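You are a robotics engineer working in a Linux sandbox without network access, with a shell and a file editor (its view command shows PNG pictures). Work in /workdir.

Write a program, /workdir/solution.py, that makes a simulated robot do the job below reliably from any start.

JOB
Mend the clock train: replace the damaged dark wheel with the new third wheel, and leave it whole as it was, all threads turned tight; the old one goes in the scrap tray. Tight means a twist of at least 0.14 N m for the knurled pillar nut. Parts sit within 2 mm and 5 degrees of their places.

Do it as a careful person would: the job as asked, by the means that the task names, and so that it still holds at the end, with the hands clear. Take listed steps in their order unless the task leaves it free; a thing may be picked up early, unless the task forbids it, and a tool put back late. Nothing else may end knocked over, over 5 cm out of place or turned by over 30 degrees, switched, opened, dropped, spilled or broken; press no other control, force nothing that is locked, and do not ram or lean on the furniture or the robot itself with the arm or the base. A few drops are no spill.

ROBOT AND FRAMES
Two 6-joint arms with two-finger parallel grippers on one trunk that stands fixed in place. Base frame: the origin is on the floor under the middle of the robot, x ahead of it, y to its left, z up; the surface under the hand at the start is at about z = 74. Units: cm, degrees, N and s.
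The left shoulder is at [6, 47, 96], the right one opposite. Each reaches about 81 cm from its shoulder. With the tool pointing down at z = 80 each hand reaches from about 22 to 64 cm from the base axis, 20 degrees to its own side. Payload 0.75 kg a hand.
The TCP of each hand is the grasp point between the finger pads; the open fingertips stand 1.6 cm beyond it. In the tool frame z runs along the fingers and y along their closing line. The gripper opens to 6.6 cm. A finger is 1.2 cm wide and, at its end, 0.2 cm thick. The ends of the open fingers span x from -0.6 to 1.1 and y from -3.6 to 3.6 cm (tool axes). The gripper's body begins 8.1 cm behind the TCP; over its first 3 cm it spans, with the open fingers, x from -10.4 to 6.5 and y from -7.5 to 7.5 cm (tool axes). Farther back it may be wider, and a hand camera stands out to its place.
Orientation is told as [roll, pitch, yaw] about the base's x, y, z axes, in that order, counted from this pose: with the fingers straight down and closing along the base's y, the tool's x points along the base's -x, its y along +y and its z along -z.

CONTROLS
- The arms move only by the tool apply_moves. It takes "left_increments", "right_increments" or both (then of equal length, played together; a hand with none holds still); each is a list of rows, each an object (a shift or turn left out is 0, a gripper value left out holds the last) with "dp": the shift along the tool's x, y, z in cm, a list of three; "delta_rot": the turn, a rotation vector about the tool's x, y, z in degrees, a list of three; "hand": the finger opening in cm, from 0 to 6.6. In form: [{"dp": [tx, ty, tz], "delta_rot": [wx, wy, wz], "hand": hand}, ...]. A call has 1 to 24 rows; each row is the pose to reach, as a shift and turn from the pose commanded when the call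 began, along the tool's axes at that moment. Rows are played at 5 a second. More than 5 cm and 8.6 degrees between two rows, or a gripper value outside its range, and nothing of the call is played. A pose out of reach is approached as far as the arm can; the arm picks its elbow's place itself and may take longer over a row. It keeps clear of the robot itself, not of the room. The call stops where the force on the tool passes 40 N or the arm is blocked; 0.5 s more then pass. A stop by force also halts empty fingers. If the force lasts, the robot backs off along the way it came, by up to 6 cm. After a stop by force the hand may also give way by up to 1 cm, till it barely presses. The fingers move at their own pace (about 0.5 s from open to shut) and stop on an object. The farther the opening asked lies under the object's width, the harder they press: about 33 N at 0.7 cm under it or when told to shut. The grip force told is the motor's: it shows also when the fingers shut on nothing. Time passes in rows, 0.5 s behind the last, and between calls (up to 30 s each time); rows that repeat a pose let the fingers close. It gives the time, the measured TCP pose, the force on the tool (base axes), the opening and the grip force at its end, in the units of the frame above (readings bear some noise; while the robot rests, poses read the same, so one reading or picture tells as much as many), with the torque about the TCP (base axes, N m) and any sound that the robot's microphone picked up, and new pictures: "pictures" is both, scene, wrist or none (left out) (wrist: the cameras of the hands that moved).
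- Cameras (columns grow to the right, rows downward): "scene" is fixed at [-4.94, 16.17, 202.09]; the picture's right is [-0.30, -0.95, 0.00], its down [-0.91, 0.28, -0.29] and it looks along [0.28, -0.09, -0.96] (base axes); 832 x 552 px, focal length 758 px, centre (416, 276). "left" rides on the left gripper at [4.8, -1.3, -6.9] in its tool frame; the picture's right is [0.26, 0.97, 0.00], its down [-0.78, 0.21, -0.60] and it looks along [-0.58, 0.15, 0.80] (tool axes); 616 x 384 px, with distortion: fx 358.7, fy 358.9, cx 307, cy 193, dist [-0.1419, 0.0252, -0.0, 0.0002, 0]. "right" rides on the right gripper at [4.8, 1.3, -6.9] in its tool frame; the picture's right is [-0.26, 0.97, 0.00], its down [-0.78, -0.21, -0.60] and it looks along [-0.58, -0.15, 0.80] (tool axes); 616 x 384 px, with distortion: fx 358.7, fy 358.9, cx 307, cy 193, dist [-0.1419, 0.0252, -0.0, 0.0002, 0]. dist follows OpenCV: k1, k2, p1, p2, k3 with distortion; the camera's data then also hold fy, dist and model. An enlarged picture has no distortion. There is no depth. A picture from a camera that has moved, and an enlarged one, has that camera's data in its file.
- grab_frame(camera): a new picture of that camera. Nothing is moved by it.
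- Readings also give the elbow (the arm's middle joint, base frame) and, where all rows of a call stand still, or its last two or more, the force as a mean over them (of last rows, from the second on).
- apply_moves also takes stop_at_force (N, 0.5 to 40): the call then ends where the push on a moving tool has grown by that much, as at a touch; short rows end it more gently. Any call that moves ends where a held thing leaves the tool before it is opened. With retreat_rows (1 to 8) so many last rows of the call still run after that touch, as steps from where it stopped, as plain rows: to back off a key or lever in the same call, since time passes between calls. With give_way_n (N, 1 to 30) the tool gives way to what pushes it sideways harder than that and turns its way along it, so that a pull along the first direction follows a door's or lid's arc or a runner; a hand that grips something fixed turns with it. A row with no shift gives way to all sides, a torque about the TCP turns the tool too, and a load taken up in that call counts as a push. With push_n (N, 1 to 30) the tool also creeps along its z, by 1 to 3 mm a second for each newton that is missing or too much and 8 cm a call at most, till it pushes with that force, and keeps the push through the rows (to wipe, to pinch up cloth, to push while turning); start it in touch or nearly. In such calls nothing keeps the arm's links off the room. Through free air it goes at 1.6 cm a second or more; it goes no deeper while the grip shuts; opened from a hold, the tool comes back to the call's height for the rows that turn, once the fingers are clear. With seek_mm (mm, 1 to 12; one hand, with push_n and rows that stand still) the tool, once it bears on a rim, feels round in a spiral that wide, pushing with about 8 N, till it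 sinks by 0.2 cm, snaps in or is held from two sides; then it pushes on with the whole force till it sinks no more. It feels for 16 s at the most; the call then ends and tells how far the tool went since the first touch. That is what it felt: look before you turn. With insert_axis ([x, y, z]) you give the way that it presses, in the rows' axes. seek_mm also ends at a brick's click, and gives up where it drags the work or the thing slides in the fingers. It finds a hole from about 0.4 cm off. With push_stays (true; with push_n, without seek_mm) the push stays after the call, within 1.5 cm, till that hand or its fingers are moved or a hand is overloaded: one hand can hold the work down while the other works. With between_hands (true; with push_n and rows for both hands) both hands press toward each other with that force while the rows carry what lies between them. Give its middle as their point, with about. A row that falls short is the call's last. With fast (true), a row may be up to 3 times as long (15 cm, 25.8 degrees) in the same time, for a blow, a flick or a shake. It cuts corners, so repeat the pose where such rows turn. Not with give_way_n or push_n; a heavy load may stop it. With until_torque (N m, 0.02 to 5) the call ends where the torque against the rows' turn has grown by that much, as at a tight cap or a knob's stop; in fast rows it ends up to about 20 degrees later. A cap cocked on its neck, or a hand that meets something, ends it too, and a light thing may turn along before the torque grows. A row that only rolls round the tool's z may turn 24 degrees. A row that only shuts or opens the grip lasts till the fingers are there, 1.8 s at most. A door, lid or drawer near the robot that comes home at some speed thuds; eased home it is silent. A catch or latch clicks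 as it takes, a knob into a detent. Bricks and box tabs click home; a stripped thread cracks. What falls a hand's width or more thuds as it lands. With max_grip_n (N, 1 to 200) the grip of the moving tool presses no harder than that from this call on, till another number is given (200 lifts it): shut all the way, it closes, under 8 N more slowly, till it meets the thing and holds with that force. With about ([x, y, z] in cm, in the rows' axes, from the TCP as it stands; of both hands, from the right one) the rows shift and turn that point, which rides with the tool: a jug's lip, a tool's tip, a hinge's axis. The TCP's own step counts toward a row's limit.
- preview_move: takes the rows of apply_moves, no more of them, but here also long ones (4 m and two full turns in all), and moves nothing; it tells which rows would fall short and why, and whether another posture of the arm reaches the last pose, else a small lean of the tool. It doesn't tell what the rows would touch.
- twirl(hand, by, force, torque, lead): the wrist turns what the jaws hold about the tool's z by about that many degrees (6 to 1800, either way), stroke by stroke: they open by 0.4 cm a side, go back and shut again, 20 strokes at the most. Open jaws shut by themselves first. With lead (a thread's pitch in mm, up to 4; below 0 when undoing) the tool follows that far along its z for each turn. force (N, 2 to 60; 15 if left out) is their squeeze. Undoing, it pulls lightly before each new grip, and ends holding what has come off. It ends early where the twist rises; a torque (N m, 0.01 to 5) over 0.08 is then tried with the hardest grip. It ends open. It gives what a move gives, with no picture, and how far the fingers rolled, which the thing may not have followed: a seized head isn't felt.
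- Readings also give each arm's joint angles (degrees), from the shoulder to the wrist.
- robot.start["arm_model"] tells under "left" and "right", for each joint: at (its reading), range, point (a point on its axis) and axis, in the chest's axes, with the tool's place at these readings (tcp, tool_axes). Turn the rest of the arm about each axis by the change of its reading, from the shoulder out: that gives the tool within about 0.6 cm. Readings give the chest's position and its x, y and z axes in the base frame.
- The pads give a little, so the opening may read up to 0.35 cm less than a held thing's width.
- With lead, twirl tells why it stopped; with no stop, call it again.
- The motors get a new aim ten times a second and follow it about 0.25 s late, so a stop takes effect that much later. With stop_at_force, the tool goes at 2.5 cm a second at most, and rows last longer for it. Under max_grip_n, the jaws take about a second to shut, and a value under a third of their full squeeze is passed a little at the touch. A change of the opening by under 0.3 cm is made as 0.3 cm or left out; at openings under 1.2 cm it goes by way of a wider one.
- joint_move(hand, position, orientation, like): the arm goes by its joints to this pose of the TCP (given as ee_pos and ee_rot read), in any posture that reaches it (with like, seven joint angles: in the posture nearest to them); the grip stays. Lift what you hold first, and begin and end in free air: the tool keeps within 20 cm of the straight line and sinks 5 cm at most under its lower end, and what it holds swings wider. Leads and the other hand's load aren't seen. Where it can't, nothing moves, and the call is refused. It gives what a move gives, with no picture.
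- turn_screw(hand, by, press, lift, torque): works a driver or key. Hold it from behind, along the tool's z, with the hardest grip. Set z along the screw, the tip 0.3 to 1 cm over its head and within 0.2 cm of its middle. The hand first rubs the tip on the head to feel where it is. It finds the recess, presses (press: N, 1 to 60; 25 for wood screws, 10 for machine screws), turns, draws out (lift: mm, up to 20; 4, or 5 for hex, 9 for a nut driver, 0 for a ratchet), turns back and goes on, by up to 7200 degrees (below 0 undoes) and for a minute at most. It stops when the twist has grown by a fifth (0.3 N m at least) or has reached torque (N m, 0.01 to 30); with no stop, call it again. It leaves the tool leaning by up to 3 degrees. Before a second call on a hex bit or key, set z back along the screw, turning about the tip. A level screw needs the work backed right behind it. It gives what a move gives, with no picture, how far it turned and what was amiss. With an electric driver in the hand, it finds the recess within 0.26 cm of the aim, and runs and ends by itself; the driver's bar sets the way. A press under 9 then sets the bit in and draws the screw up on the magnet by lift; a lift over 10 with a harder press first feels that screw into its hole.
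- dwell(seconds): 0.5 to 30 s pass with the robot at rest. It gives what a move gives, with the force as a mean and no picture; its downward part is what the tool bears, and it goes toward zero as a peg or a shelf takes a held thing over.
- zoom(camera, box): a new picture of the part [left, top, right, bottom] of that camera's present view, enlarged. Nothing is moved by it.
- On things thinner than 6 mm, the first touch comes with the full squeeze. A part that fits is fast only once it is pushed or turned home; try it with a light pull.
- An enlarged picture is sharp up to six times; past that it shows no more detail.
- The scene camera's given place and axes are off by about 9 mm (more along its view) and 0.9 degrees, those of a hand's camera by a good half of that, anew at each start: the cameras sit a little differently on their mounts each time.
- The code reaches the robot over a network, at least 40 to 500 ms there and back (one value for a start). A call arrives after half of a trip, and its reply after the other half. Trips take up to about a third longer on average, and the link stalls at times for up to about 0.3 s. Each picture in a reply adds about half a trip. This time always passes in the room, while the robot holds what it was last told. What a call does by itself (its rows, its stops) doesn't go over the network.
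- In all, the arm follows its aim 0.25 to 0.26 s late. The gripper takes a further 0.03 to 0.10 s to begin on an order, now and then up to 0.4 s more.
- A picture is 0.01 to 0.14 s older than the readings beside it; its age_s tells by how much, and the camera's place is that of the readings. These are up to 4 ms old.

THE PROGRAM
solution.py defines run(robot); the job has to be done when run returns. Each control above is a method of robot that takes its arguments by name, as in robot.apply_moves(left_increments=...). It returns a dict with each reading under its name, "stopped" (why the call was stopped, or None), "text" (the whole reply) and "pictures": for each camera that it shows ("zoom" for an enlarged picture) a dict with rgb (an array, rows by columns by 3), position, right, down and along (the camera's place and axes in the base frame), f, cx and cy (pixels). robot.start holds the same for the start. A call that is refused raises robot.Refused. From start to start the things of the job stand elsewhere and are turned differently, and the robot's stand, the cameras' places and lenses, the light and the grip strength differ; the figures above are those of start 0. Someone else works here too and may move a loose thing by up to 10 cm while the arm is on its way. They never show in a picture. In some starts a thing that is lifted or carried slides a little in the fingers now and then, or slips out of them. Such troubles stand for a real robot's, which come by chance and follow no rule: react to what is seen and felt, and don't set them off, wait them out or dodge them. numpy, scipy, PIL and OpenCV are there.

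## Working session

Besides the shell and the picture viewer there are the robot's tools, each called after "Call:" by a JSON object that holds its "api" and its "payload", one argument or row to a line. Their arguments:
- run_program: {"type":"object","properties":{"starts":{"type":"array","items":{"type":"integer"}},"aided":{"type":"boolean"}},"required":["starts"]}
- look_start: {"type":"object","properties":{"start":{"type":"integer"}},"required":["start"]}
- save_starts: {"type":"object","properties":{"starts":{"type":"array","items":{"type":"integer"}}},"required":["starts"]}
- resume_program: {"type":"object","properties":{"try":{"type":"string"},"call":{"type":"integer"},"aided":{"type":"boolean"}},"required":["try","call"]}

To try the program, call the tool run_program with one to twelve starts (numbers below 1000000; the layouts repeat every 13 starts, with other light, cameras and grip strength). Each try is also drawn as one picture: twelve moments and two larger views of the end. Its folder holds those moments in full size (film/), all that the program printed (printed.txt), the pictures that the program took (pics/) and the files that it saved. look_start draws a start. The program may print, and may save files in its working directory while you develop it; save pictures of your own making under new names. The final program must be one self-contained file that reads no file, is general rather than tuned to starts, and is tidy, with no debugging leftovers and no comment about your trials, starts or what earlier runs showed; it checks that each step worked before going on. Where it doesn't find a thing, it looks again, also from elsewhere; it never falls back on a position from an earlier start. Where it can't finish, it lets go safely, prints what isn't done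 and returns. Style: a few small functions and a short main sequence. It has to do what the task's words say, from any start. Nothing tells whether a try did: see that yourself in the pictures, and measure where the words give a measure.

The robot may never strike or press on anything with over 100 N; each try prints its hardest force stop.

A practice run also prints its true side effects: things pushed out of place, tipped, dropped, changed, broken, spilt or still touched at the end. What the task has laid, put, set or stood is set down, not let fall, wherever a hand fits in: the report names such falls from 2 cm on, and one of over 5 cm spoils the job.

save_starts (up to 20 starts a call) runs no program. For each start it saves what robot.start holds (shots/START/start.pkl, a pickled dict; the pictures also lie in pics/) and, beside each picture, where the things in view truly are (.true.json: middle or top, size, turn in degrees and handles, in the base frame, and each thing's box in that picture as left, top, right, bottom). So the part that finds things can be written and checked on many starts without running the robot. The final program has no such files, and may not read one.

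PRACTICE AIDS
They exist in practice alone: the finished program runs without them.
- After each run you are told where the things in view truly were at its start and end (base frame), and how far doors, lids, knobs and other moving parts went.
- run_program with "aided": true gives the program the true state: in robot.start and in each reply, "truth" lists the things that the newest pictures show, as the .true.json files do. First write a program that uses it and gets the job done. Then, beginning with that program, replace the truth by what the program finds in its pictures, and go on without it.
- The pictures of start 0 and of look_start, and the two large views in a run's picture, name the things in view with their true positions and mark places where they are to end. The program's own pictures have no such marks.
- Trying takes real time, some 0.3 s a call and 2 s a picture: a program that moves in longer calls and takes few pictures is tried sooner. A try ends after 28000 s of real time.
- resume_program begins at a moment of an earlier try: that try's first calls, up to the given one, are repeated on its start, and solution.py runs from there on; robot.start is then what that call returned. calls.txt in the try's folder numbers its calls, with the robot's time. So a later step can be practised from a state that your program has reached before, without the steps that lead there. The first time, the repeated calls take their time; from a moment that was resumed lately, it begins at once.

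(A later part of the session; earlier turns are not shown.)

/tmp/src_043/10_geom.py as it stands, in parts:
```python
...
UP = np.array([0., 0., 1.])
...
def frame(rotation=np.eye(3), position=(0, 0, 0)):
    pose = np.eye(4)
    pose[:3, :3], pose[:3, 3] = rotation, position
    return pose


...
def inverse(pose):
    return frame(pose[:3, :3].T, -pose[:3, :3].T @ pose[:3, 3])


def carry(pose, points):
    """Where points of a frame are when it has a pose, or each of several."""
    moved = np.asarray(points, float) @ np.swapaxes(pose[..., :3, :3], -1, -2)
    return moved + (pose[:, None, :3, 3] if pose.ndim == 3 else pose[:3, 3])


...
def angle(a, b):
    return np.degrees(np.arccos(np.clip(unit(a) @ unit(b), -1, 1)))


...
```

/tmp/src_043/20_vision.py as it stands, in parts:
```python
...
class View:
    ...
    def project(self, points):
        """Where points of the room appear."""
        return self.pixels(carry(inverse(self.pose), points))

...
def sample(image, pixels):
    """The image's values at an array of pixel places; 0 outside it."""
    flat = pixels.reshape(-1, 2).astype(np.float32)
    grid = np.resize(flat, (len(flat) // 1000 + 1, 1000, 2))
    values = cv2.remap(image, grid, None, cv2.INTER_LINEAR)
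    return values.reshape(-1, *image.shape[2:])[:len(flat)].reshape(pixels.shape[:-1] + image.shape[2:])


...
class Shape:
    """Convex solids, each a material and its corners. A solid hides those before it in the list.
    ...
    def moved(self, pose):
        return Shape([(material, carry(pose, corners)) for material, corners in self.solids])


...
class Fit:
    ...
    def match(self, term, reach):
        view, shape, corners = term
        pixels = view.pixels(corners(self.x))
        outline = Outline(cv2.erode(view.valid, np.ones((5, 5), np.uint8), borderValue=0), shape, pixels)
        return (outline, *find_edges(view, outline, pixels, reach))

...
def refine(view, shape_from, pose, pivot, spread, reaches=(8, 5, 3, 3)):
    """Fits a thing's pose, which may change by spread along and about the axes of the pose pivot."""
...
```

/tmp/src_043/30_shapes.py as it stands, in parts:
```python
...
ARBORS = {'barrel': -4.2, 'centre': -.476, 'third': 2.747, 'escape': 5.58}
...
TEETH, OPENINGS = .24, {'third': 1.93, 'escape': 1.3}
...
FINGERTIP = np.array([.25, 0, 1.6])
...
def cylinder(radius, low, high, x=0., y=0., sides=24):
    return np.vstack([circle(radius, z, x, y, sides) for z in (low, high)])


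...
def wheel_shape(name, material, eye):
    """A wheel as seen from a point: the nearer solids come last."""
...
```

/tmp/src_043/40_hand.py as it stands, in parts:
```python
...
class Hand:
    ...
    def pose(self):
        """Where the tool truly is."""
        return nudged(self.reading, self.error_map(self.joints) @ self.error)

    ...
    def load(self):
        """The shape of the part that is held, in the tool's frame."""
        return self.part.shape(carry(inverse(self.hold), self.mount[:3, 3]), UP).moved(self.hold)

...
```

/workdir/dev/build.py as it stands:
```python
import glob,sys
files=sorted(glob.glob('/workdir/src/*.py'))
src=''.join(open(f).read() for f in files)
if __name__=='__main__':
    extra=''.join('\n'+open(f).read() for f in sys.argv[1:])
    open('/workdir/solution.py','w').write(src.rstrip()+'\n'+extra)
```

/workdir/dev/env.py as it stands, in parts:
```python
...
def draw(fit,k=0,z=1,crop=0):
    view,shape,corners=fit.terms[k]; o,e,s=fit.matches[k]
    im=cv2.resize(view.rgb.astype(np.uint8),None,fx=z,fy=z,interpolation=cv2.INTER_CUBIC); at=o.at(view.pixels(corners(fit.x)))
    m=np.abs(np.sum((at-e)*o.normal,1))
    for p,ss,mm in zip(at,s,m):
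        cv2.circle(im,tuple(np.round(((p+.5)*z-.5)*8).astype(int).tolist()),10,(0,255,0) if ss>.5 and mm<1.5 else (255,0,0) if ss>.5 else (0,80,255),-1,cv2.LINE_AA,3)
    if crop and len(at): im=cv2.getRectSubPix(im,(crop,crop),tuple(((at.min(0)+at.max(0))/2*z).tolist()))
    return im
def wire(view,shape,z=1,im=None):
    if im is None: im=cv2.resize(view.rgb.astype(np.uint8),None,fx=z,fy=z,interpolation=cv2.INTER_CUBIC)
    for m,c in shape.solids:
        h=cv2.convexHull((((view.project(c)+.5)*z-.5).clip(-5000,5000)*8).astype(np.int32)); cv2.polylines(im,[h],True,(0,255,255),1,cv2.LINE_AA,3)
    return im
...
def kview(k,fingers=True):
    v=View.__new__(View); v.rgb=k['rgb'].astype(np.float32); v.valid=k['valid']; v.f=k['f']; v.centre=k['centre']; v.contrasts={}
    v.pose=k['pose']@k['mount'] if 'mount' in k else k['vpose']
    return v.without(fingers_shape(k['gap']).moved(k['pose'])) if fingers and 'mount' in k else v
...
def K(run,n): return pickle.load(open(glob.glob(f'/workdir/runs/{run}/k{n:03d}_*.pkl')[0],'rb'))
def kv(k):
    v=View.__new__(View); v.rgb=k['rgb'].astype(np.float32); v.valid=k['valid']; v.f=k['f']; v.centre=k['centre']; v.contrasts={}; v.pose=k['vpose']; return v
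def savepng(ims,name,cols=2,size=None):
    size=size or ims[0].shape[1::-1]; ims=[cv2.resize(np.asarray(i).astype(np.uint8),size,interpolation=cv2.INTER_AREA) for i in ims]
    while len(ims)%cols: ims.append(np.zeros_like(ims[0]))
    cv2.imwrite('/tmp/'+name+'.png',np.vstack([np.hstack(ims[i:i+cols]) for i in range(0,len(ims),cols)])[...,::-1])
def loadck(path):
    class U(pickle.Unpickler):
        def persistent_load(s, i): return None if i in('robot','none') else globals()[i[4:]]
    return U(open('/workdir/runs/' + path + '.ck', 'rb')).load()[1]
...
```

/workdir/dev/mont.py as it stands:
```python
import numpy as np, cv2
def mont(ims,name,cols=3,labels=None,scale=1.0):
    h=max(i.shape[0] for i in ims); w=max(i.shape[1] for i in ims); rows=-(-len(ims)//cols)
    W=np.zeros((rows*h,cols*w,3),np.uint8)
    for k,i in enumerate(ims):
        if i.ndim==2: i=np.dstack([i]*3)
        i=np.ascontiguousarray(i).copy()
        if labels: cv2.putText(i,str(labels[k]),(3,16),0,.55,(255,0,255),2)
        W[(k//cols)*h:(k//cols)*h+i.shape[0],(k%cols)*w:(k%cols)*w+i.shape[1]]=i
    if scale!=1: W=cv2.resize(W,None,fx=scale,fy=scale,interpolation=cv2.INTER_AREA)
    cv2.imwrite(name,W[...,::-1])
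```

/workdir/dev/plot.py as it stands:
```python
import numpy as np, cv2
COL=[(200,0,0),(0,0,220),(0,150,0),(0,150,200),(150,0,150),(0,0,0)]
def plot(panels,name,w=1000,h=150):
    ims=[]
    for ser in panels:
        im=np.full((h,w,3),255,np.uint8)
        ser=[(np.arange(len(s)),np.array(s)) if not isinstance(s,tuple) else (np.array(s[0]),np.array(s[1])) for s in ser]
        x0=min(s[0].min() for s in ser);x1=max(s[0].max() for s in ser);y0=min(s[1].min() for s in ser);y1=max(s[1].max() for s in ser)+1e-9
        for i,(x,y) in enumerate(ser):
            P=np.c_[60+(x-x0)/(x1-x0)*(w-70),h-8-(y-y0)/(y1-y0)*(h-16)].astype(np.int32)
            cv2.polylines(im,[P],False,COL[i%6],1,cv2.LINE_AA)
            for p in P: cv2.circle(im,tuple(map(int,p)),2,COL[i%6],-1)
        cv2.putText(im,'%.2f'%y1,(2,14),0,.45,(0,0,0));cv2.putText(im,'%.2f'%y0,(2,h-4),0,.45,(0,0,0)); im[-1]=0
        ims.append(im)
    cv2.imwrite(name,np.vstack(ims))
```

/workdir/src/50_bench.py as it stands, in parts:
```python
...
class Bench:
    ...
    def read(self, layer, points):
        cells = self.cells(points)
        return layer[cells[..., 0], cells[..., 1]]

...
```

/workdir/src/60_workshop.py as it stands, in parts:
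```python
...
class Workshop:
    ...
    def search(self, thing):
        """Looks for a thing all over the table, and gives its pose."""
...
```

View /tmp/a.png

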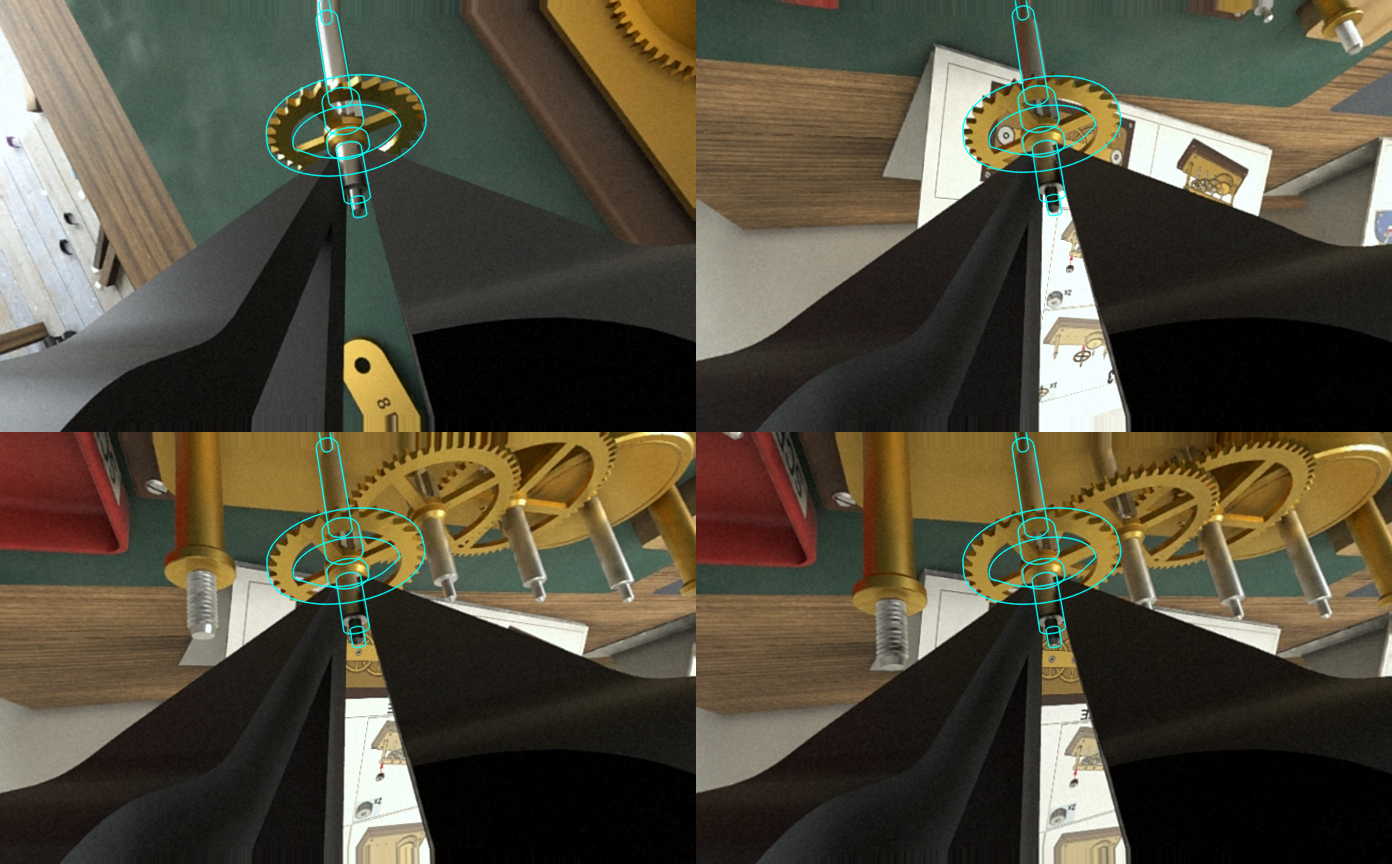

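```bash
cd /workdir && cat > dev/pecks.py <<'E'
"""peck statistics: python3 dev/pecks.py GLOB"""
import sys,glob,re
for d in sorted(glob.glob(f'/workdir/runs/{sys.argv[1]}_start*')):
    try: L=open(d+'/log.txt').read().split('\n')
    except Exception: continue
    cur=None; out={}; 
    for l in L:
        if l.startswith('== '): cur=' '.join(l.split()[1:3])
        elif 'PECK' in l:
            m=re.search(r'rise (\S+)',l); t=re.search(r'tilt (\d+)$',l)
            out.setdefault(cur,[]).append((float(m[1]),int(t[1]) if t else -1))
    s=' | '.join(k[4:7]+' '+' '.join('%.1f/%d'%x for x in v[:11]) for k,v in out.items() if k and (len(v)>1 or v[0][1]>2))
    print(d[14:],len(out),s[:230])
E
python3 dev/pecks.py '0[34][019]' | awk 'NF>2'; python3 dev/pecks.py '043' | awk 'NF>2'; python3 dev/pecks.py '0[34][0139]' | awk '{s+=$2} END {print s}'
```

```text
030_start33 3 esc 0.7/3 0.0/2
030_start35 3 new 0.7/1 0.1/0 | esc 0.7/2 -0.1/2
030_start36 3 new 0.6/0 0.1/0 | esc 0.1/3
030_start37 3 esc 0.7/2 0.0/1
030_start38 3 esc 0.0/3
030_start39 3 esc 0.7/2 -0.0/1 | tra -0.0/3
030_start41 3 tra 1.2/0 0.1/0
031_start34 3 esc 0.6/2 -0.0/2 | tra 0.5/3 0.1/0
031_start41 3 new 0.8/1 -0.0/1
031_start44 3 esc 0.0/3
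031_start46 3 new 0.8/1 0.5/1 0.6/1 0.1/0
031_start49 3 esc 0.0/3
039_start38 1 new 0.7/1 0.2/1
039_start43 3 esc 0.5/3 0.1/2
039_start47 3 esc 0.6/5 0.7/3 0.7/2 0.0/3
039_start55 3 esc 0.7/1 -0.0/1 | tra 0.3/3 -0.1/0
039_start56 3 new 0.2/3 | esc 0.4/4 0.6/3 0.6/3 -0.0/3
039_start57 3 esc 0.2/3
039_start58 3 new 0.8/2 0.6/3 0.6/3 0.6/3 0.6/4 0.6/5 0.5/7 0.5/8 0.5/8 0.5/9 0.2/1 | tra 0.5/0 -0.1/1
043_start60 3 tra 1.1/0 1.4/0 1.4/0 1.3/0 1.4/0 1.3/0 1.3/0 0.3/0 1.7/0 0.3/0
043_start61 3 esc 0.7/7 0.6/8 0.6/7 0.6/7 0.6/7 0.6/6 0.6/6 0.6/5 0.6/3 0.0/3 | tra 0.5/3 0.5/3 0.5/1 0.6/2 0.8/2 0.7/0 1.4/0 0.7/1 1.4/0 0.6/2 0.5/3
043_start63 3 new 0.8/0 -0.0/1
043_start64 3 esc -0.1/3
043_start65 3 esc 0.7/3 0.1/1
043_start66 3 esc 0.7/3 -0.0/1
043_start68 3 esc 0.0/3
043_start69 3 new 0.7/2 0.6/1 0.6/3 1.2/3 1.2/6 0.2/1
122
```

```bash
cd /workdir && cat > /tmp/a.py <<'E'
exec(open('/workdir/dev/env.py').read())
import re
# wheel tilts just before the first bridge peck
for d in sorted(glob.glob('/workdir/runs/0[34][0139]_start*')):
    try: L=open(d+'/log.txt').read().split('\n')
    except: continue
    cur=None; ks=[]
    for l in L:
        if l.startswith('== '): cur=l
        elif 'PECK' in l and 'fit train' in cur: ks.append(int(re.search(r'k(\d+)',l)[1]))
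    if not ks: continue
    k=K(d[14:],ks[0]-1)
    T={t['name']:t for t in k['truth'] if 'centre' in t}
    tl=[T[n]['tilt'] if n in T else -1 for n in ('spring barrel','centre wheel','third wheel','escape wheel')]
    if max(tl)>0 or len(ks)>1: print(d[14:],len(ks),tl)
for n in (63,64,66,68,70,72,74,76,78,80,86,95,97,99,101):
    k=K('043_start61',n); print(n,[(t['name'][:6],t['centre'],t['tilt']) for t in k['truth'] if 'centre' in t and ('wheel' in t['name'] and 'dam' not in t['name'] and 'block' not in t['name'])])
E
python3 /tmp/a.py
```

```text
030_start36 1 [0, 2, 0, 0]
030_start41 2 [0, 0, 0, 0]
031_start34 2 [0, 0, 5, 0]
031_start46 1 [0, 2, 0, 0]
039_start55 2 [0, 1, 8, 0]
039_start56 1 [0, 0, 1, 0]
039_start58 2 [0, 6, 0, 0]
043_start60 10 [0, 0, 0, 0]
043_start61 14 [0, 0, 6, 0]
63 [('centre', [48.1, -13.5, 78.9], 0), ('third ', [46.1, -15.7, 78.9], 6), ('escape', [43.7, -17.6, 78.9], 3)]
64 [('centre', [48.1, -13.5, 78.9], 0), ('third ', [46.1, -15.7, 78.9], 6), ('escape', [43.8, -17.7, 78.9], 0)]
66 [('centre', [48.1, -13.5, 78.9], 0), ('third ', [46.1, -15.7, 78.9], 6), ('escape', [43.8, -17.7, 78.9], 0)]
68 [('centre', [48.1, -13.5, 78.9], 0), ('third ', [46.1, -15.7, 78.9], 6), ('escape', [43.8, -17.7, 78.9], 0)]
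70 [('centre', [48.1, -13.5, 78.9], 0), ('third ', [46.1, -15.6, 78.9], 6), ('escape', [43.8, -17.7, 78.9], 0)]
72 [('centre', [48.1, -13.5, 78.9], 0), ('third ', [46.1, -15.6, 78.9], 7), ('escape', [43.8, -17.7, 78.9], 0)]
74 [('centre', [48.1, -13.5, 78.9], 0), ('third ', [46.1, -15.6, 78.9], 7), ('escape', [43.8, -17.7, 78.9], 0)]
76 [('centre', [48.1, -13.5, 78.9], 0), ('third ', [46.1, -15.6, 78.9], 7), ('escape', [43.8, -17.7, 78.9], 0)]
78 [('centre', [48.1, -13.5, 78.9], 0), ('third ', [46.1, -15.6, 78.9], 7), ('escape', [43.8, -17.7, 78.9], 0)]
80 [('centre', [48.1, -13.5, 78.9], 0), ('third ', [46.1, -15.6, 78.9], 7), ('escape', [43.8, -17.7, 78.9], 0)]
86 [('centre', [48.1, -13.5, 78.9], 0), ('third ', [46.1, -15.6, 78.9], 7), ('escape', [43.8, -17.7, 78.9], 0)]
95 [('centre', [48.1, -13.4, 78.9], 1), ('third ', [46.1, -15.6, 78.9], 7), ('escape', [43.8, -17.7, 78.9], 0)]
97 [('centre', [48.1, -13.4, 78.9], 1), ('third ', [46.1, -15.6, 78.9], 8), ('escape', [43.8, -17.7, 78.9], 0)]
99 [('centre', [48.1, -13.5, 78.9], 0), ('third ', [45.8, -15.7, 78.9], 0), ('escape', [43.8, -17.7, 78.9], 0)]
101 [('centre', [48.1, -13.5, 78.9], 0), ('third ', [45.8, -15.7, 78.9], 0), ('escape', [43.8, -17.7, 78.9], 0)]
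```

```bash
cd /workdir && cat > /tmp/a.py <<'E'
exec(open('/workdir/dev/env.py').read())
import re
rows=[]
for d in sorted(glob.glob('/workdir/runs/0[34][0-9]_start*')):
    for f in sorted(glob.glob(d+'/k*_*.pkl')):
        k=pickle.load(open(f,'rb'))
        T={t['name']:t for t in k.get('truth',[]) if 'centre' in t}
        tl=[T[n]['tilt'] if n in T and abs(T[n]['centre'][2]-78.9)<.25 and T[n]['tilt']<25 else -1 for n in ('spring barrel','centre wheel','third wheel','damaged dark wheel','escape wheel')]
        if max(tl)>=3 and not (k.get('part') and 'wheel' in k['part']): rows.append((d[14:],int(f.split('/')[-1][1:4]),k['tag'],k.get('part') or k.get('name'),round(k['vpose'][2,3]),tl))
pickle.dump(rows,open('/tmp/askew.pkl','wb'))
import collections
by=collections.defaultdict(list)
for r in rows: by[r[0]].append(r)
for d,v in by.items(): print(d,len(v),[r[1] for r in v if r[4]>150][:6],sorted(set(tuple(r[5]) for r in v))[-3:])
E
python3 /tmp/a.py
```

```text
030_start31 24 [17, 18, 19, 20, 21, 22] [(0, 0, -1, 0, 10), (0, 7, -1, 0, 10)]
031_start34 6 [] [(0, 0, 5, -1, 0), (0, 0, 6, -1, 0)]
039_start55 6 [] [(0, 1, 8, -1, 0)]
039_start58 32 [58, 59, 60, 61, 62, 63] [(0, 6, -1, -1, -1), (0, 6, 0, -1, -1), (0, 6, 0, -1, 0)]
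042_start101 75 [23, 24, 25, 26, 27, 28] [(0, 0, -1, 11, -1)]
042_start104 75 [46, 47, 48, 49, 50, 51] [(0, 0, -1, 11, -1), (0, 0, -1, 12, -1)]
042_start107 20 [23, 24, 25, 26, 27, 28] [(0, 0, -1, 0, 10)]
042_start109 19 [] [(0, 0, -1, 11, 12), (0, 0, -1, 12, 12), (0, 10, -1, 11, 12)]
042_start110 39 [54, 63, 71, 72, 73, 74] [(0, 0, -1, 7, -1), (0, 0, -1, 7, 0)]
043_start61 35 [] [(0, 1, 7, -1, 0), (0, 1, 8, -1, 0), (0, 2, 8, -1, 0)]
```

```bash
cd /workdir && cat > /tmp/a.py <<'E'
exec(open('/workdir/dev/env.py').read())
rows=pickle.load(open('/tmp/askew.pkl','rb'))
for d in ('030_start31','039_start58','042_start101','042_start109','042_start110'):
    print(d,[(r[1],r[2][0],(r[3] or '-')[:3],r[4]) for r in rows if r[0]==d][:40])
E
python3 /tmp/a.py | cut -c1-700
```

```text
030_start31 [(17, 's', 'tra', 176), (18, 's', 'tra', 176), (19, 's', 'tra', 176), (20, 's', 'tra', 176), (21, 's', 'tra', 176), (22, 's', 'tra', 176), (23, 's', 'tra', 176), (24, 's', 'tra', 100), (25, 's', 'tra', 100), (26, 's', 'tra', 100), (27, 's', 'tra', 100), (28, 's', 'tra', 100), (29, 's', 'tra', 100), (30, 's', 'tra', 100), (31, 's', 'tra', 100), (32, 's', 'tra', 98), (33, 's', 'tra', 98), (34, 's', 'tra', 100), (35, 's', 'tra', 100), (36, 'l', '-', 93), (37, 'l', '-', 93), (38, 'l', '-', 93), (39, 'l', '-', 93), (40, 'l', '-', 93)]
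039_start58 [(58, 's', 'scr', 167), (59, 's', 'fir', 167), (60, 's', 'sec', 167), (61, 's', 'tra', 167), (62, 's', 'esc', 167), (63, 's', 'dam', 167), (65, 's', 'scr', 167), (66, 's', 'fir', 167), (67, 's', 'sec', 167), (68, 's', 'tra', 167), (69, 's', 'esc', 167), (70, 's', 'dam', 167), (72, 'l', '-', 90), (73, 's', 'new', 90), (74, 'l', '-', 90), (75, 's', 'new', 90), (80, 'l', '-', 86), (81, 's', 'esc', 86), (84, 'l', '-', 87), (85, 's', 'esc', 87), (86, 'l', '-', 86), (87, 's', 'esc', 86), (90, 'l', '-', 87), (91, 's', 'esc', 87), (92, 'l', '-', 89), (93, 's', 'esc', 89), (98, 'l', '-', 87), (99, 's', 'tra', 87), (100, 'l', 'tra', 87), (101, 'l', 'tra', 94), (102, 'l', 'tra', 92), (103, 
042_start101 [(23, 's', 'esc', 168), (24, 's', 'esc', 168), (25, 's', 'esc', 168), (26, 's', 'esc', 168), (27, 's', 'esc', 168), (28, 's', 'esc', 168), (29, 's', 'esc', 168), (30, 's', 'esc', 100), (31, 's', 'esc', 100), (32, 's', 'esc', 100), (33, 's', 'esc', 100), (34, 's', 'esc', 100), (35, 's', 'esc', 100), (36, 's', 'esc', 100), (37, 's', 'esc', 100), (38, 's', 'esc', 97), (39, 's', 'esc', 97), (40, 's', 'esc', 99), (41, 's', 'esc', 99), (42, 'l', '-', 89), (43, 'l', '-', 90), (44, 'l', '-', 90), (45, 'l', '-', 90), (46, 'l', '-', 90), (47, 'l', '-', 90), (48, 's', 'esc', 168), (49, 's', 'esc', 168), (50, 's', 'esc', 168), (51, 's', 'esc', 168), (52, 's', 'esc', 168), (53, 's', 'esc', 1
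042_start109 [(71, 's', 'tra', 133), (72, 'l', '-', 88), (73, 's', 'tra', 88), (74, 'l', 'tra', 87), (75, 'l', 'tra', 87), (76, 'l', '-', 88), (77, 's', 'tra', 88), (78, 'l', '-', 88), (79, 's', 'tra', 88), (80, 'l', 'tra', 88), (81, 'l', 'tra', 95), (82, 'l', 'tra', 93), (83, 's', 'tra', 133), (84, 'l', '-', 86), (85, 's', 'tra', 86), (86, 'l', 'tra', 86), (87, 'l', 'tra', 94), (88, 'l', 'tra', 92), (89, 'p', 'tra', 90)]
042_start110 [(53, 'l', '-', 90), (54, 's', 'esc', 200), (55, 'l', '-', 89), (56, 's', 'esc', 89), (59, 'l', '-', 89), (60, 's', 'esc', 89), (61, 'l', '-', 89), (62, 's', 'esc', 89), (63, 's', 'esc', 200), (64, 'l', '-', 89), (65, 's', 'esc', 89), (70, 'l', '-', 90), (71, 's', 'esc', 200), (72, 's', 'esc', 200), (73, 's', 'esc', 200), (74, 's', 'esc', 200), (75, 's', 'esc', 200), (76, 's', 'esc', 200), (77, 's', 'esc', 200), (78, 's', 'esc', 100), (79, 's', 'esc', 100), (80, 's', 'esc', 100), (81, 's', 'esc', 100), (82, 's', 'esc', 100), (83, 's', 'esc', 100), (84, 's', 'esc', 100), (85, 's', 'esc', 100), (86, 's', 'esc', 97), (87, 's', 'esc', 97), (88, 's', 'esc', 100), (89, 's', 'esc', 100
```

```bash
cd /workdir && cat > /tmp/a.py <<'E'
exec(open('/workdir/dev/env.py').read())
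rows=pickle.load(open('/tmp/askew.pkl','rb'))
ims=[];seen=set()
for r in rows:
    if r[4]<125 or r[0] in seen: continue
    k=K(r[0],r[1]); v=kv(k)
    ck=sorted(glob.glob(f'/workdir/runs/{r[0]}/*.ck'))[0]
    M=loadck(ck[14:-3]).movement.pose
    p=v.project(carry(M,[(2.5,0,6),(-1,0,8),(6,0,8)]))
    sc=v.f/np.linalg.norm(M[:3,3]-v.pose[:3,3])
    if sc<15 or not sample(v.valid,p).all(): continue
    seen.add(r[0]); print(r,round(sc,1))
    sh=Shape([('x',cylinder(.3,6.5,7.6,x)) for x in ARBORS.values()]+[('x',cylinder(.15,7.6,8,x)) for x in ARBORS.values()]).moved(M)
    im=wire(v,sh,2)
    ims.append(cv2.getRectSubPix(im,(int(sc*26),int(sc*26)),tuple((p[0]*2).tolist())))
savepng(ims,'a',3,(520,520))
E
python3 /tmp/a.py
```

```text
('030_start31', 17, 'spot', 'train bridge', 176, [0, 0, -1, 0, 10]) 19.4
('039_start58', 60, 'spot', 'second pillar nut', 167, [0, 6, -1, -1, -1]) 20.2
('042_start101', 23, 'spot', 'escape wheel', 168, [0, 0, -1, 11, -1]) 20.2
('042_start104', 46, 'spot', 'escape wheel', 155, [0, 0, -1, 11, -1]) 19.5
('042_start107', 23, 'spot', 'escape wheel', 169, [0, 0, -1, 0, 10]) 19.9
('042_start109', 71, 'spot', 'train bridge', 133, [0, 10, -1, 11, 12]) 18.5
('042_start110', 54, 'spot', 'escape wheel', 200, [0, 0, -1, 7, -1]) 19.4
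```

View /tmp/a.png

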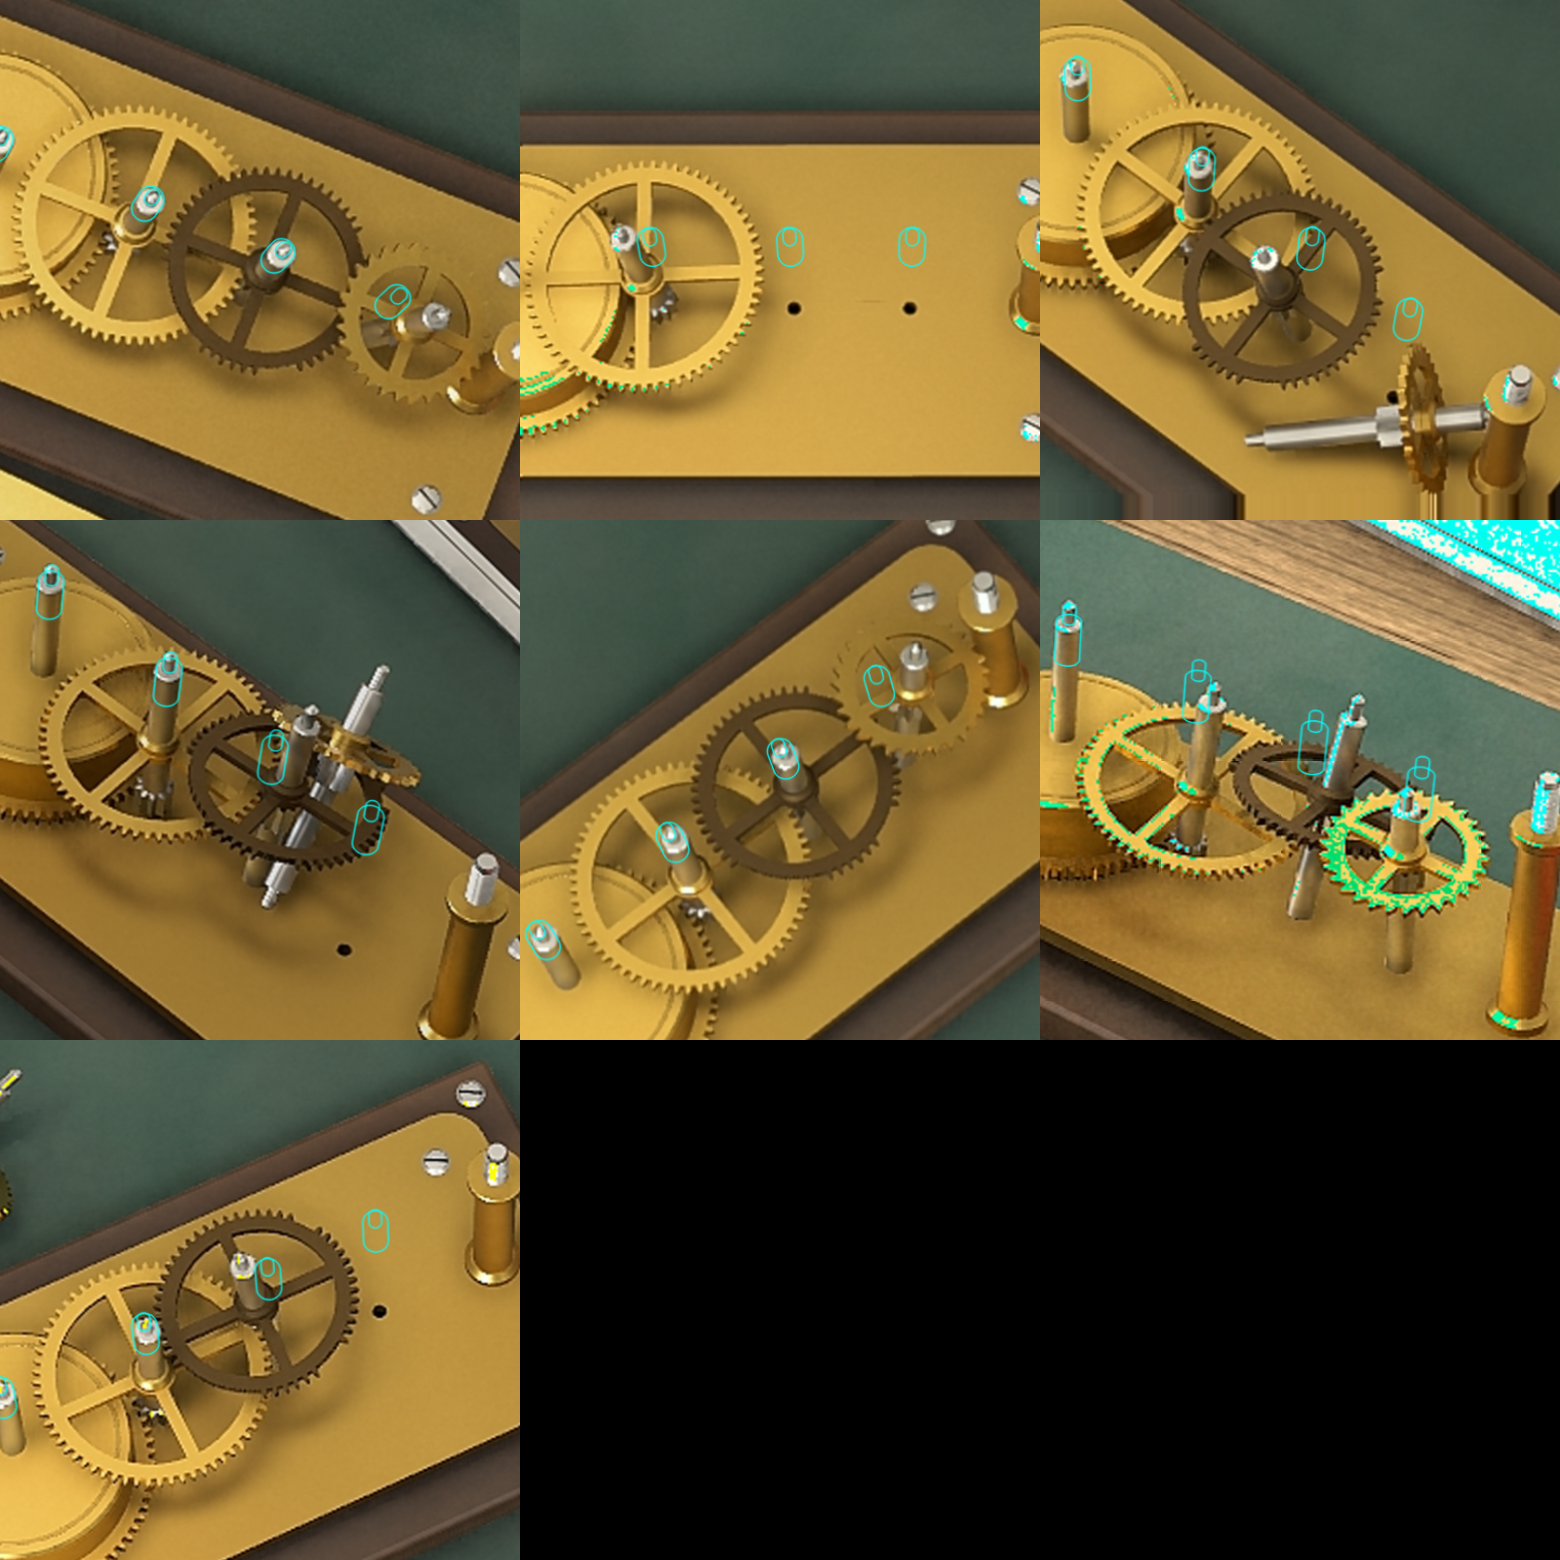

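```bash
cd /workdir && cp -r src /tmp/src_043b && cat > dev/gset.py <<'E'
"""collect in-hand pictures of wheels and bridge with truth -> /tmp/gset.pkl"""
exec(open('/workdir/dev/env.py').read())
import re
out=[]
for d in sorted(glob.glob('/workdir/runs/0[34][0-9]_start*')):
    if d[14:17] not in ('031','039','041','043'): continue
    try: L=open(d+'/log.txt').read().split('\n')
    except: continue
    n=None
    for l in L:
        m=re.match(r'  sight k(\d+)',l)
        if m: n=int(m[1])
        m=re.match(r'  gauge (\w+) \[(.*?)\] at \[(.*?)\] sup (\S+) n (\d+) tilt (\S+) err\(tool\) \[(.*?)\] tilt (\d+)',l)
        if m:
            k=K(d[14:],n)
            if k['part']: out.append(dict(run=d[14:],n=n,part=k['part'],ok=m[1]=='True',change=np.array(m[2].split(),float),sup=float(m[4]),tilt=float(m[6]),err=np.array(m[7].split(),float),true=int(m[8])))
pickle.dump(out,open('/tmp/gset.pkl','wb'))
for name in ('escape','new','damaged','train'):
    S=[o for o in out if o['part'].startswith(name)]
    up=[o for o in S if o['tilt']<15]
    print(name,len(S),'ok',np.mean([o['ok'] for o in S]).round(2),'upright',len(up),'ok',np.mean([o['ok'] for o in up] or [0]).round(2), 'tilt err ok',np.bincount([int(abs(o['tilt']-o['true'])+.5) for o in up if o['ok']]),'fail',np.bincount([int(abs(o['tilt']-o['true'])+.5) for o in up if not o['ok']]), 'lying',np.bincount([int(abs(o['tilt']-o['true'])+.5) for o in S if o['tilt']>=15]))
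E
python3 dev/gset.py
```

```text
escape 192 ok 0.7 upright 92 ok 0.39 tilt err ok [ 3 10 11  9  0  3] fail [ 2  5  7 24  4  3  5  6] lying [ 6  7 17 45 14  7  2  0  0  0  1  0  0  0  0  0  0  1]
new 156 ok 0.66 upright 88 ok 0.4 tilt err ok [15 16  4] fail [12 26  4  4  2  1  1  0  2  1] lying [17 28 20  0  1  0  1  0  0  0  1]
damaged 34 ok 1.0 upright 10 ok 1.0 tilt err ok [2 6 0 1 0 1] fail [] lying [ 7 12  3  1  0  1]
train 158 ok 0.94 upright 158 ok 0.94 tilt err ok [57 92] fail [4 4 1] lying []
```

```bash
cd /workdir && cat > /tmp/a.py <<'E'
exec(open('/workdir/dev/env.py').read())
S=[o for o in pickle.load(open('/tmp/gset.pkl','rb')) if o['part'].startswith('escape') and o['tilt']>15 and o['run'][:3]=='043']
ims=[]
for o in S[::7][:6]:
    k=K(o['run'],o['n']); v=kview(k); v.rgb=v.rgb
    f=lambda eye,up: wheel_shape('escape','bright',eye)
    pads=k['pose']@frame(position=FINGERTIP-UP*.4)
    fit=refine(v,f,k['pose']@k['hold'],pads,[.3,.05,.3,1.2,8,1.2],(14,9,5,3,3))
    print(o['run'],o['n'],o['true'],angle(fit.pose[:3,2],UP).round(1),fit.support)
    ims.append(draw(fit,z=2.5,crop=620))
savepng(ims,'a',3,(520,520))
E
python3 /tmp/a.py
```

```text
043_start60 23 70 72.3 0.5533449345753051
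043_start63 47 70 72.6 0.6640105227077067
043_start66 41 71 71.9 0.5891472868217055
043_start70 22 70 73.6 0.662029883132051
043_start71 47 73 72.8 0.5666666666666667
```

View /tmp/a.png

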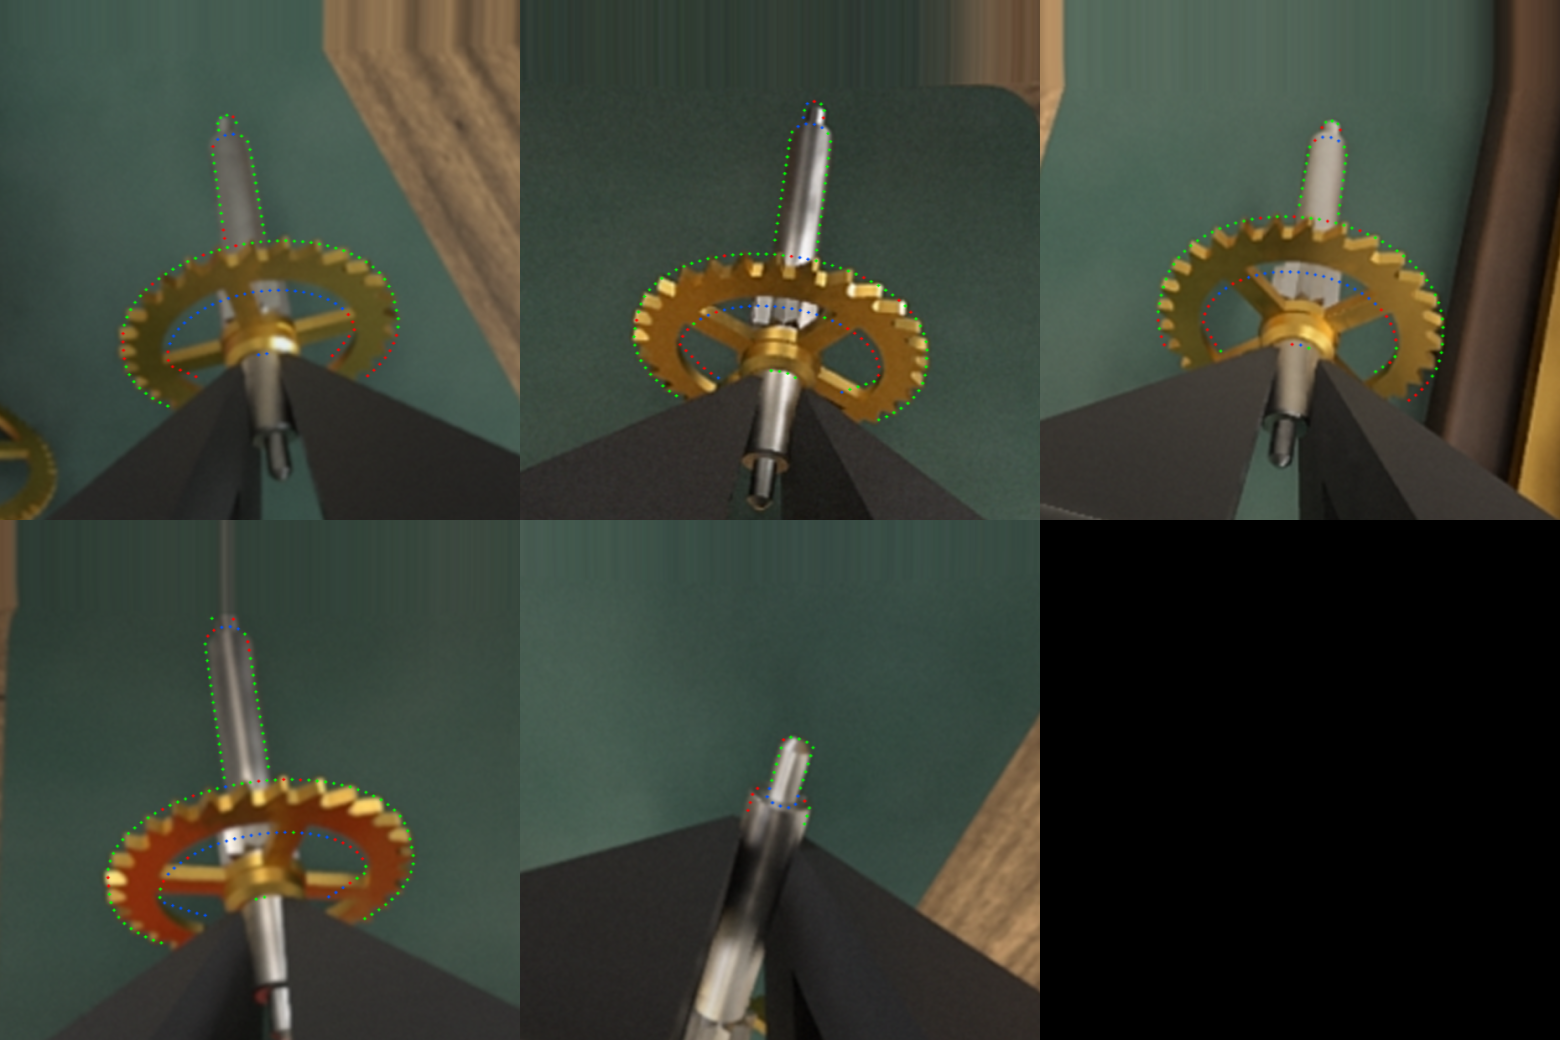

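```bash
cd /workdir && nproc && cat > /tmp/a.py <<'E'
exec(open('/workdir/dev/env.py').read())
from multiprocessing import Pool
G=pickle.load(open('/tmp/gset.pkl','rb'))
name=sys.argv[1]; key={'escape':'escape','new':'third'}[name]
S=[o for o in G if o['part'].startswith(name) and o['ok'] and o['sup']>.5 and o['run'][:3] in ('043','039')][::2][:30]
D=[(o,K(o['run'],o['n'])) for o in S]
V=[kview(k) for o,k in D]
def test(p):
    global TEETH
    TEETH,OPENINGS[key]=p
    r=[]
    for (o,k),v in zip(D,V):
        pads=k['pose']@frame(position=FINGERTIP-UP*.4)
        fit=refine(v,lambda eye,up: wheel_shape(key,'bright',eye),k['pose']@k['hold'],pads,[.3,.05,.3,1.2,8,1.2],(14,9,5,3,3))
        t=angle(fit.pose[:3,2],UP)
        r.append((fit.support,t-o['true'] if t>15 else np.nan,*(inverse(k['pose'])@fit.pose)[:3,3]))
    r=np.array(r); return p,r[:,0].mean().round(3),np.nanmedian(r[:,1]).round(1),np.nanstd(r[:,1]).round(1)
o0=OPENINGS[key]
with Pool(4) as P:
    for x in P.map(test,[(t,round(o0+d,2)) for t in (.12,.18,.24,.3) for d in (-.05,0,.05,.1,.15)]): print(x)
E
export OMP_NUM_THREADS=1 OPENBLAS_NUM_THREADS=1; time python3 /tmp/a.py escape | sed 's/np.float64//g'; python3 /tmp/a.py new | sed 's/np.float64//g'
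```

```text
2
((0.12, 1.25), (0.653), (1.5), (1.4))
((0.12, 1.3), (0.728), (0.6), (1.2))
((0.12, 1.35), (0.752), (0.6), (1.1))
((0.12, 1.4), (0.724), (1.9), (1.3))
((0.12, 1.45), (0.687), (2.4), (1.6))
((0.18, 1.25), (0.665), (2.3), (0.9))
((0.18, 1.3), (0.686), (1.9), (0.9))
((0.18, 1.35), (0.756), (1.4), (1.0))
((0.18, 1.4), (0.769), (1.6), (0.8))
((0.18, 1.45), (0.735), (2.5), (1.0))
((0.24, 1.25), (0.674), (2.5), (0.7))
((0.24, 1.3), (0.682), (2.5), (0.7))
((0.24, 1.35), (0.716), (2.3), (0.7))
((0.24, 1.4), (0.775), (2.0), (0.8))
((0.24, 1.45), (0.777), (2.3), (0.7))
((0.3, 1.25), (0.643), (2.9), (1.3))
((0.3, 1.3), (0.643), (2.8), (1.3))
((0.3, 1.35), (0.655), (2.8), (0.7))
((0.3, 1.4), (0.705), (2.6), (0.6))
((0.3, 1.45), (0.752), (2.4), (0.7))
((0.12, 1.88), (0.696), (-0.4), (1.7))
((0.12, 1.93), (0.608), (0.7), (2.6))
((0.12, 1.98), (0.528), (0.7), (2.7))
((0.12, 2.03), (0.484), (1.2), (3.0))
((0.12, 2.08), (0.445), (1.9), (3.8))
((0.18, 1.88), (0.748), (-0.3), (1.5))
((0.18, 1.93), (0.724), (-0.1), (1.7))
((0.18, 1.98), (0.625), (1.2), (2.4))
((0.18, 2.03), (0.551), (2.2), (2.8))
((0.18, 2.08), (0.522), (2.0), (2.7))
((0.24, 1.88), (0.627), (1.0), (1.5))
((0.24, 1.93), (0.775), (0.1), (1.0))
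((0.24, 1.98), (0.728), (0.7), (1.5))
((0.24, 2.03), (0.62), (1.4), (2.2))
((0.24, 2.08), (0.546), (2.0), (2.6))
((0.3, 1.88), (0.572), (1.4), (1.3))
((0.3, 1.93), (0.636), (1.1), (1.2))
((0.3, 1.98), (0.778), (0.8), (1.0))
((0.3, 2.03), (0.725), (1.3), (1.3))
((0.3, 2.08), (0.618), (1.7), (1.8))
real	0m8.896s
user	0m16.802s
sys	0m0.387s
```

```bash
cd /workdir && python3 -c "
import json
for t in json.load(open('shots/100/pics/000_scene.true.json'))['things']:
    if 'wheel' in t['name']: print({k:v for k,v in t.items() if k!='box'})
" && sed -i 's/    TEETH,OPENINGS\[key\]=p/    TEETH=p[0]; OPENINGS[key]=.76*(1.65+TEETH); DISCS[key]=(1.65,p[1],p[1]+p[2])/; s/\[(t,round(o0+d,2)) for t in .*\]): print/[(t,l,h) for t in (.15,.2,.25) for l in (4.1,4.2,4.3) for h in (.2,.25,.3)]): print/; s/np.nanstd(r\[:,1\]).round(1)$/np.nanstd(r[:,1]).round(1),np.mean([r[i,2:]-D[i][1]["hold"][:3,3] for i in range(len(D))],0)/' /tmp/a.py && export OMP_NUM_THREADS=1 && python3 /tmp/a.py escape | sed 's/np.float64//g'
```

```text
{'name': 'centre wheel', 'centre': [48.1, -13.5, 78.9], 'size': [5.2, 5.2, 6.6], 'yaw': -135.0, 'tilt': 0, 'foot_top_z': [75.6, 82.2]}
{'name': 'third wheel', 'centre': [38.3, -9.0, 75.7], 'size': [4.4, 4.4, 6.6], 'yaw': -97.0, 'tilt': 60, 'foot_top_z': [71.5, 80.0]}
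{'name': 'escape wheel', 'centre': [43.8, -17.7, 78.9], 'size': [3.3, 3.3, 6.6], 'yaw': -135.0, 'tilt': 0, 'foot_top_z': [75.6, 82.2]}
{'name': 'damaged dark wheel', 'centre': [45.8, -15.7, 78.9], 'size': [4.4, 4.4, 6.6], 'yaw': -135.0, 'tilt': 0, 'foot_top_z': [75.6, 82.2]}
{'name': 'wheel block', 'centre': [59.4, 1.4, 75.0], 'size': [6.4, 15.0, 2.0], 'yaw': -135.0, 'tilt': 0, 'foot_top_z': [74.0, 76.0]}
((0.15, 4.1, 0.2), (0.774), (1.5), (1.1), array([ 0.04,  0.  , -0.38]))
((0.15, 4.1, 0.25), (0.766), (1.4), (1.1), array([ 0.01,  0.  , -0.27]))
((0.15, 4.1, 0.3), (0.705), (1.6), (1.2), array([ 0.02,  0.  , -0.2 ]))
((0.15, 4.2, 0.2), (0.773), (1.3), (1.0), array([ 0.08,  0.  , -0.3 ]))
((0.15, 4.2, 0.25), (0.767), (0.9), (1.0), array([ 0.04, -0.  , -0.18]))
((0.15, 4.2, 0.3), (0.711), (1.3), (1.3), array([ 0.05, -0.  , -0.12]))
((0.15, 4.3, 0.2), (0.772), (1.5), (1.0), array([ 0.13,  0.  , -0.23]))
((0.15, 4.3, 0.25), (0.772), (1.0), (1.0), array([ 0.1 , -0.  , -0.12]))
((0.15, 4.3, 0.3), (0.71), (1.6), (1.4), array([ 0.11, -0.  , -0.06]))
((0.2, 4.1, 0.2), (0.781), (1.9), (1.0), array([ 0.  , -0.  , -0.26]))
((0.2, 4.1, 0.25), (0.781), (2.1), (0.9), array([-0.01, -0.01, -0.17]))
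((0.2, 4.1, 0.3), (0.709), (2.4), (1.0), array([ 0.  , -0.01, -0.11]))
((0.2, 4.2, 0.2), (0.779), (1.8), (0.8), array([ 0.05, -0.  , -0.18]))
((0.2, 4.2, 0.25), (0.781), (1.8), (0.9), array([ 0.03, -0.01, -0.08]))
((0.2, 4.2, 0.3), (0.716), (2.1), (1.1), array([ 0.04, -0.01, -0.04]))
((0.2, 4.3, 0.2), (0.78), (1.7), (0.8), array([ 0.1 , -0.  , -0.11]))
((0.2, 4.3, 0.25), (0.783), (1.8), (0.9), array([ 0.08, -0.01, -0.01]))
((0.2, 4.3, 0.3), (0.715), (2.4), (1.1), array([ 0.11, -0.01,  0.02]))
((0.25, 4.1, 0.2), (0.766), (2.3), (0.9), array([-0.05, -0.01, -0.1 ]))
((0.25, 4.1, 0.25), (0.777), (2.6), (0.9), array([-0.05, -0.02, -0.04]))
((0.25, 4.1, 0.3), (0.702), (3.0), (1.0), array([-0.03, -0.02,  0.  ]))
((0.25, 4.2, 0.2), (0.766), (2.1), (0.7), array([-0.01, -0.01, -0.01]))
((0.25, 4.2, 0.25), (0.778), (2.2), (0.7), array([-0.02, -0.02,  0.05]))
((0.25, 4.2, 0.3), (0.712), (2.7), (0.9), array([ 0.01, -0.02,  0.08]))
((0.25, 4.3, 0.2), (0.769), (1.9), (0.6), array([ 0.04, -0.01,  0.06]))
((0.25, 4.3, 0.25), (0.783), (2.0), (0.6), array([ 0.03, -0.02,  0.12]))
((0.25, 4.3, 0.3), (0.711), (2.6), (0.9), array([ 0.06, -0.02,  0.15]))
```

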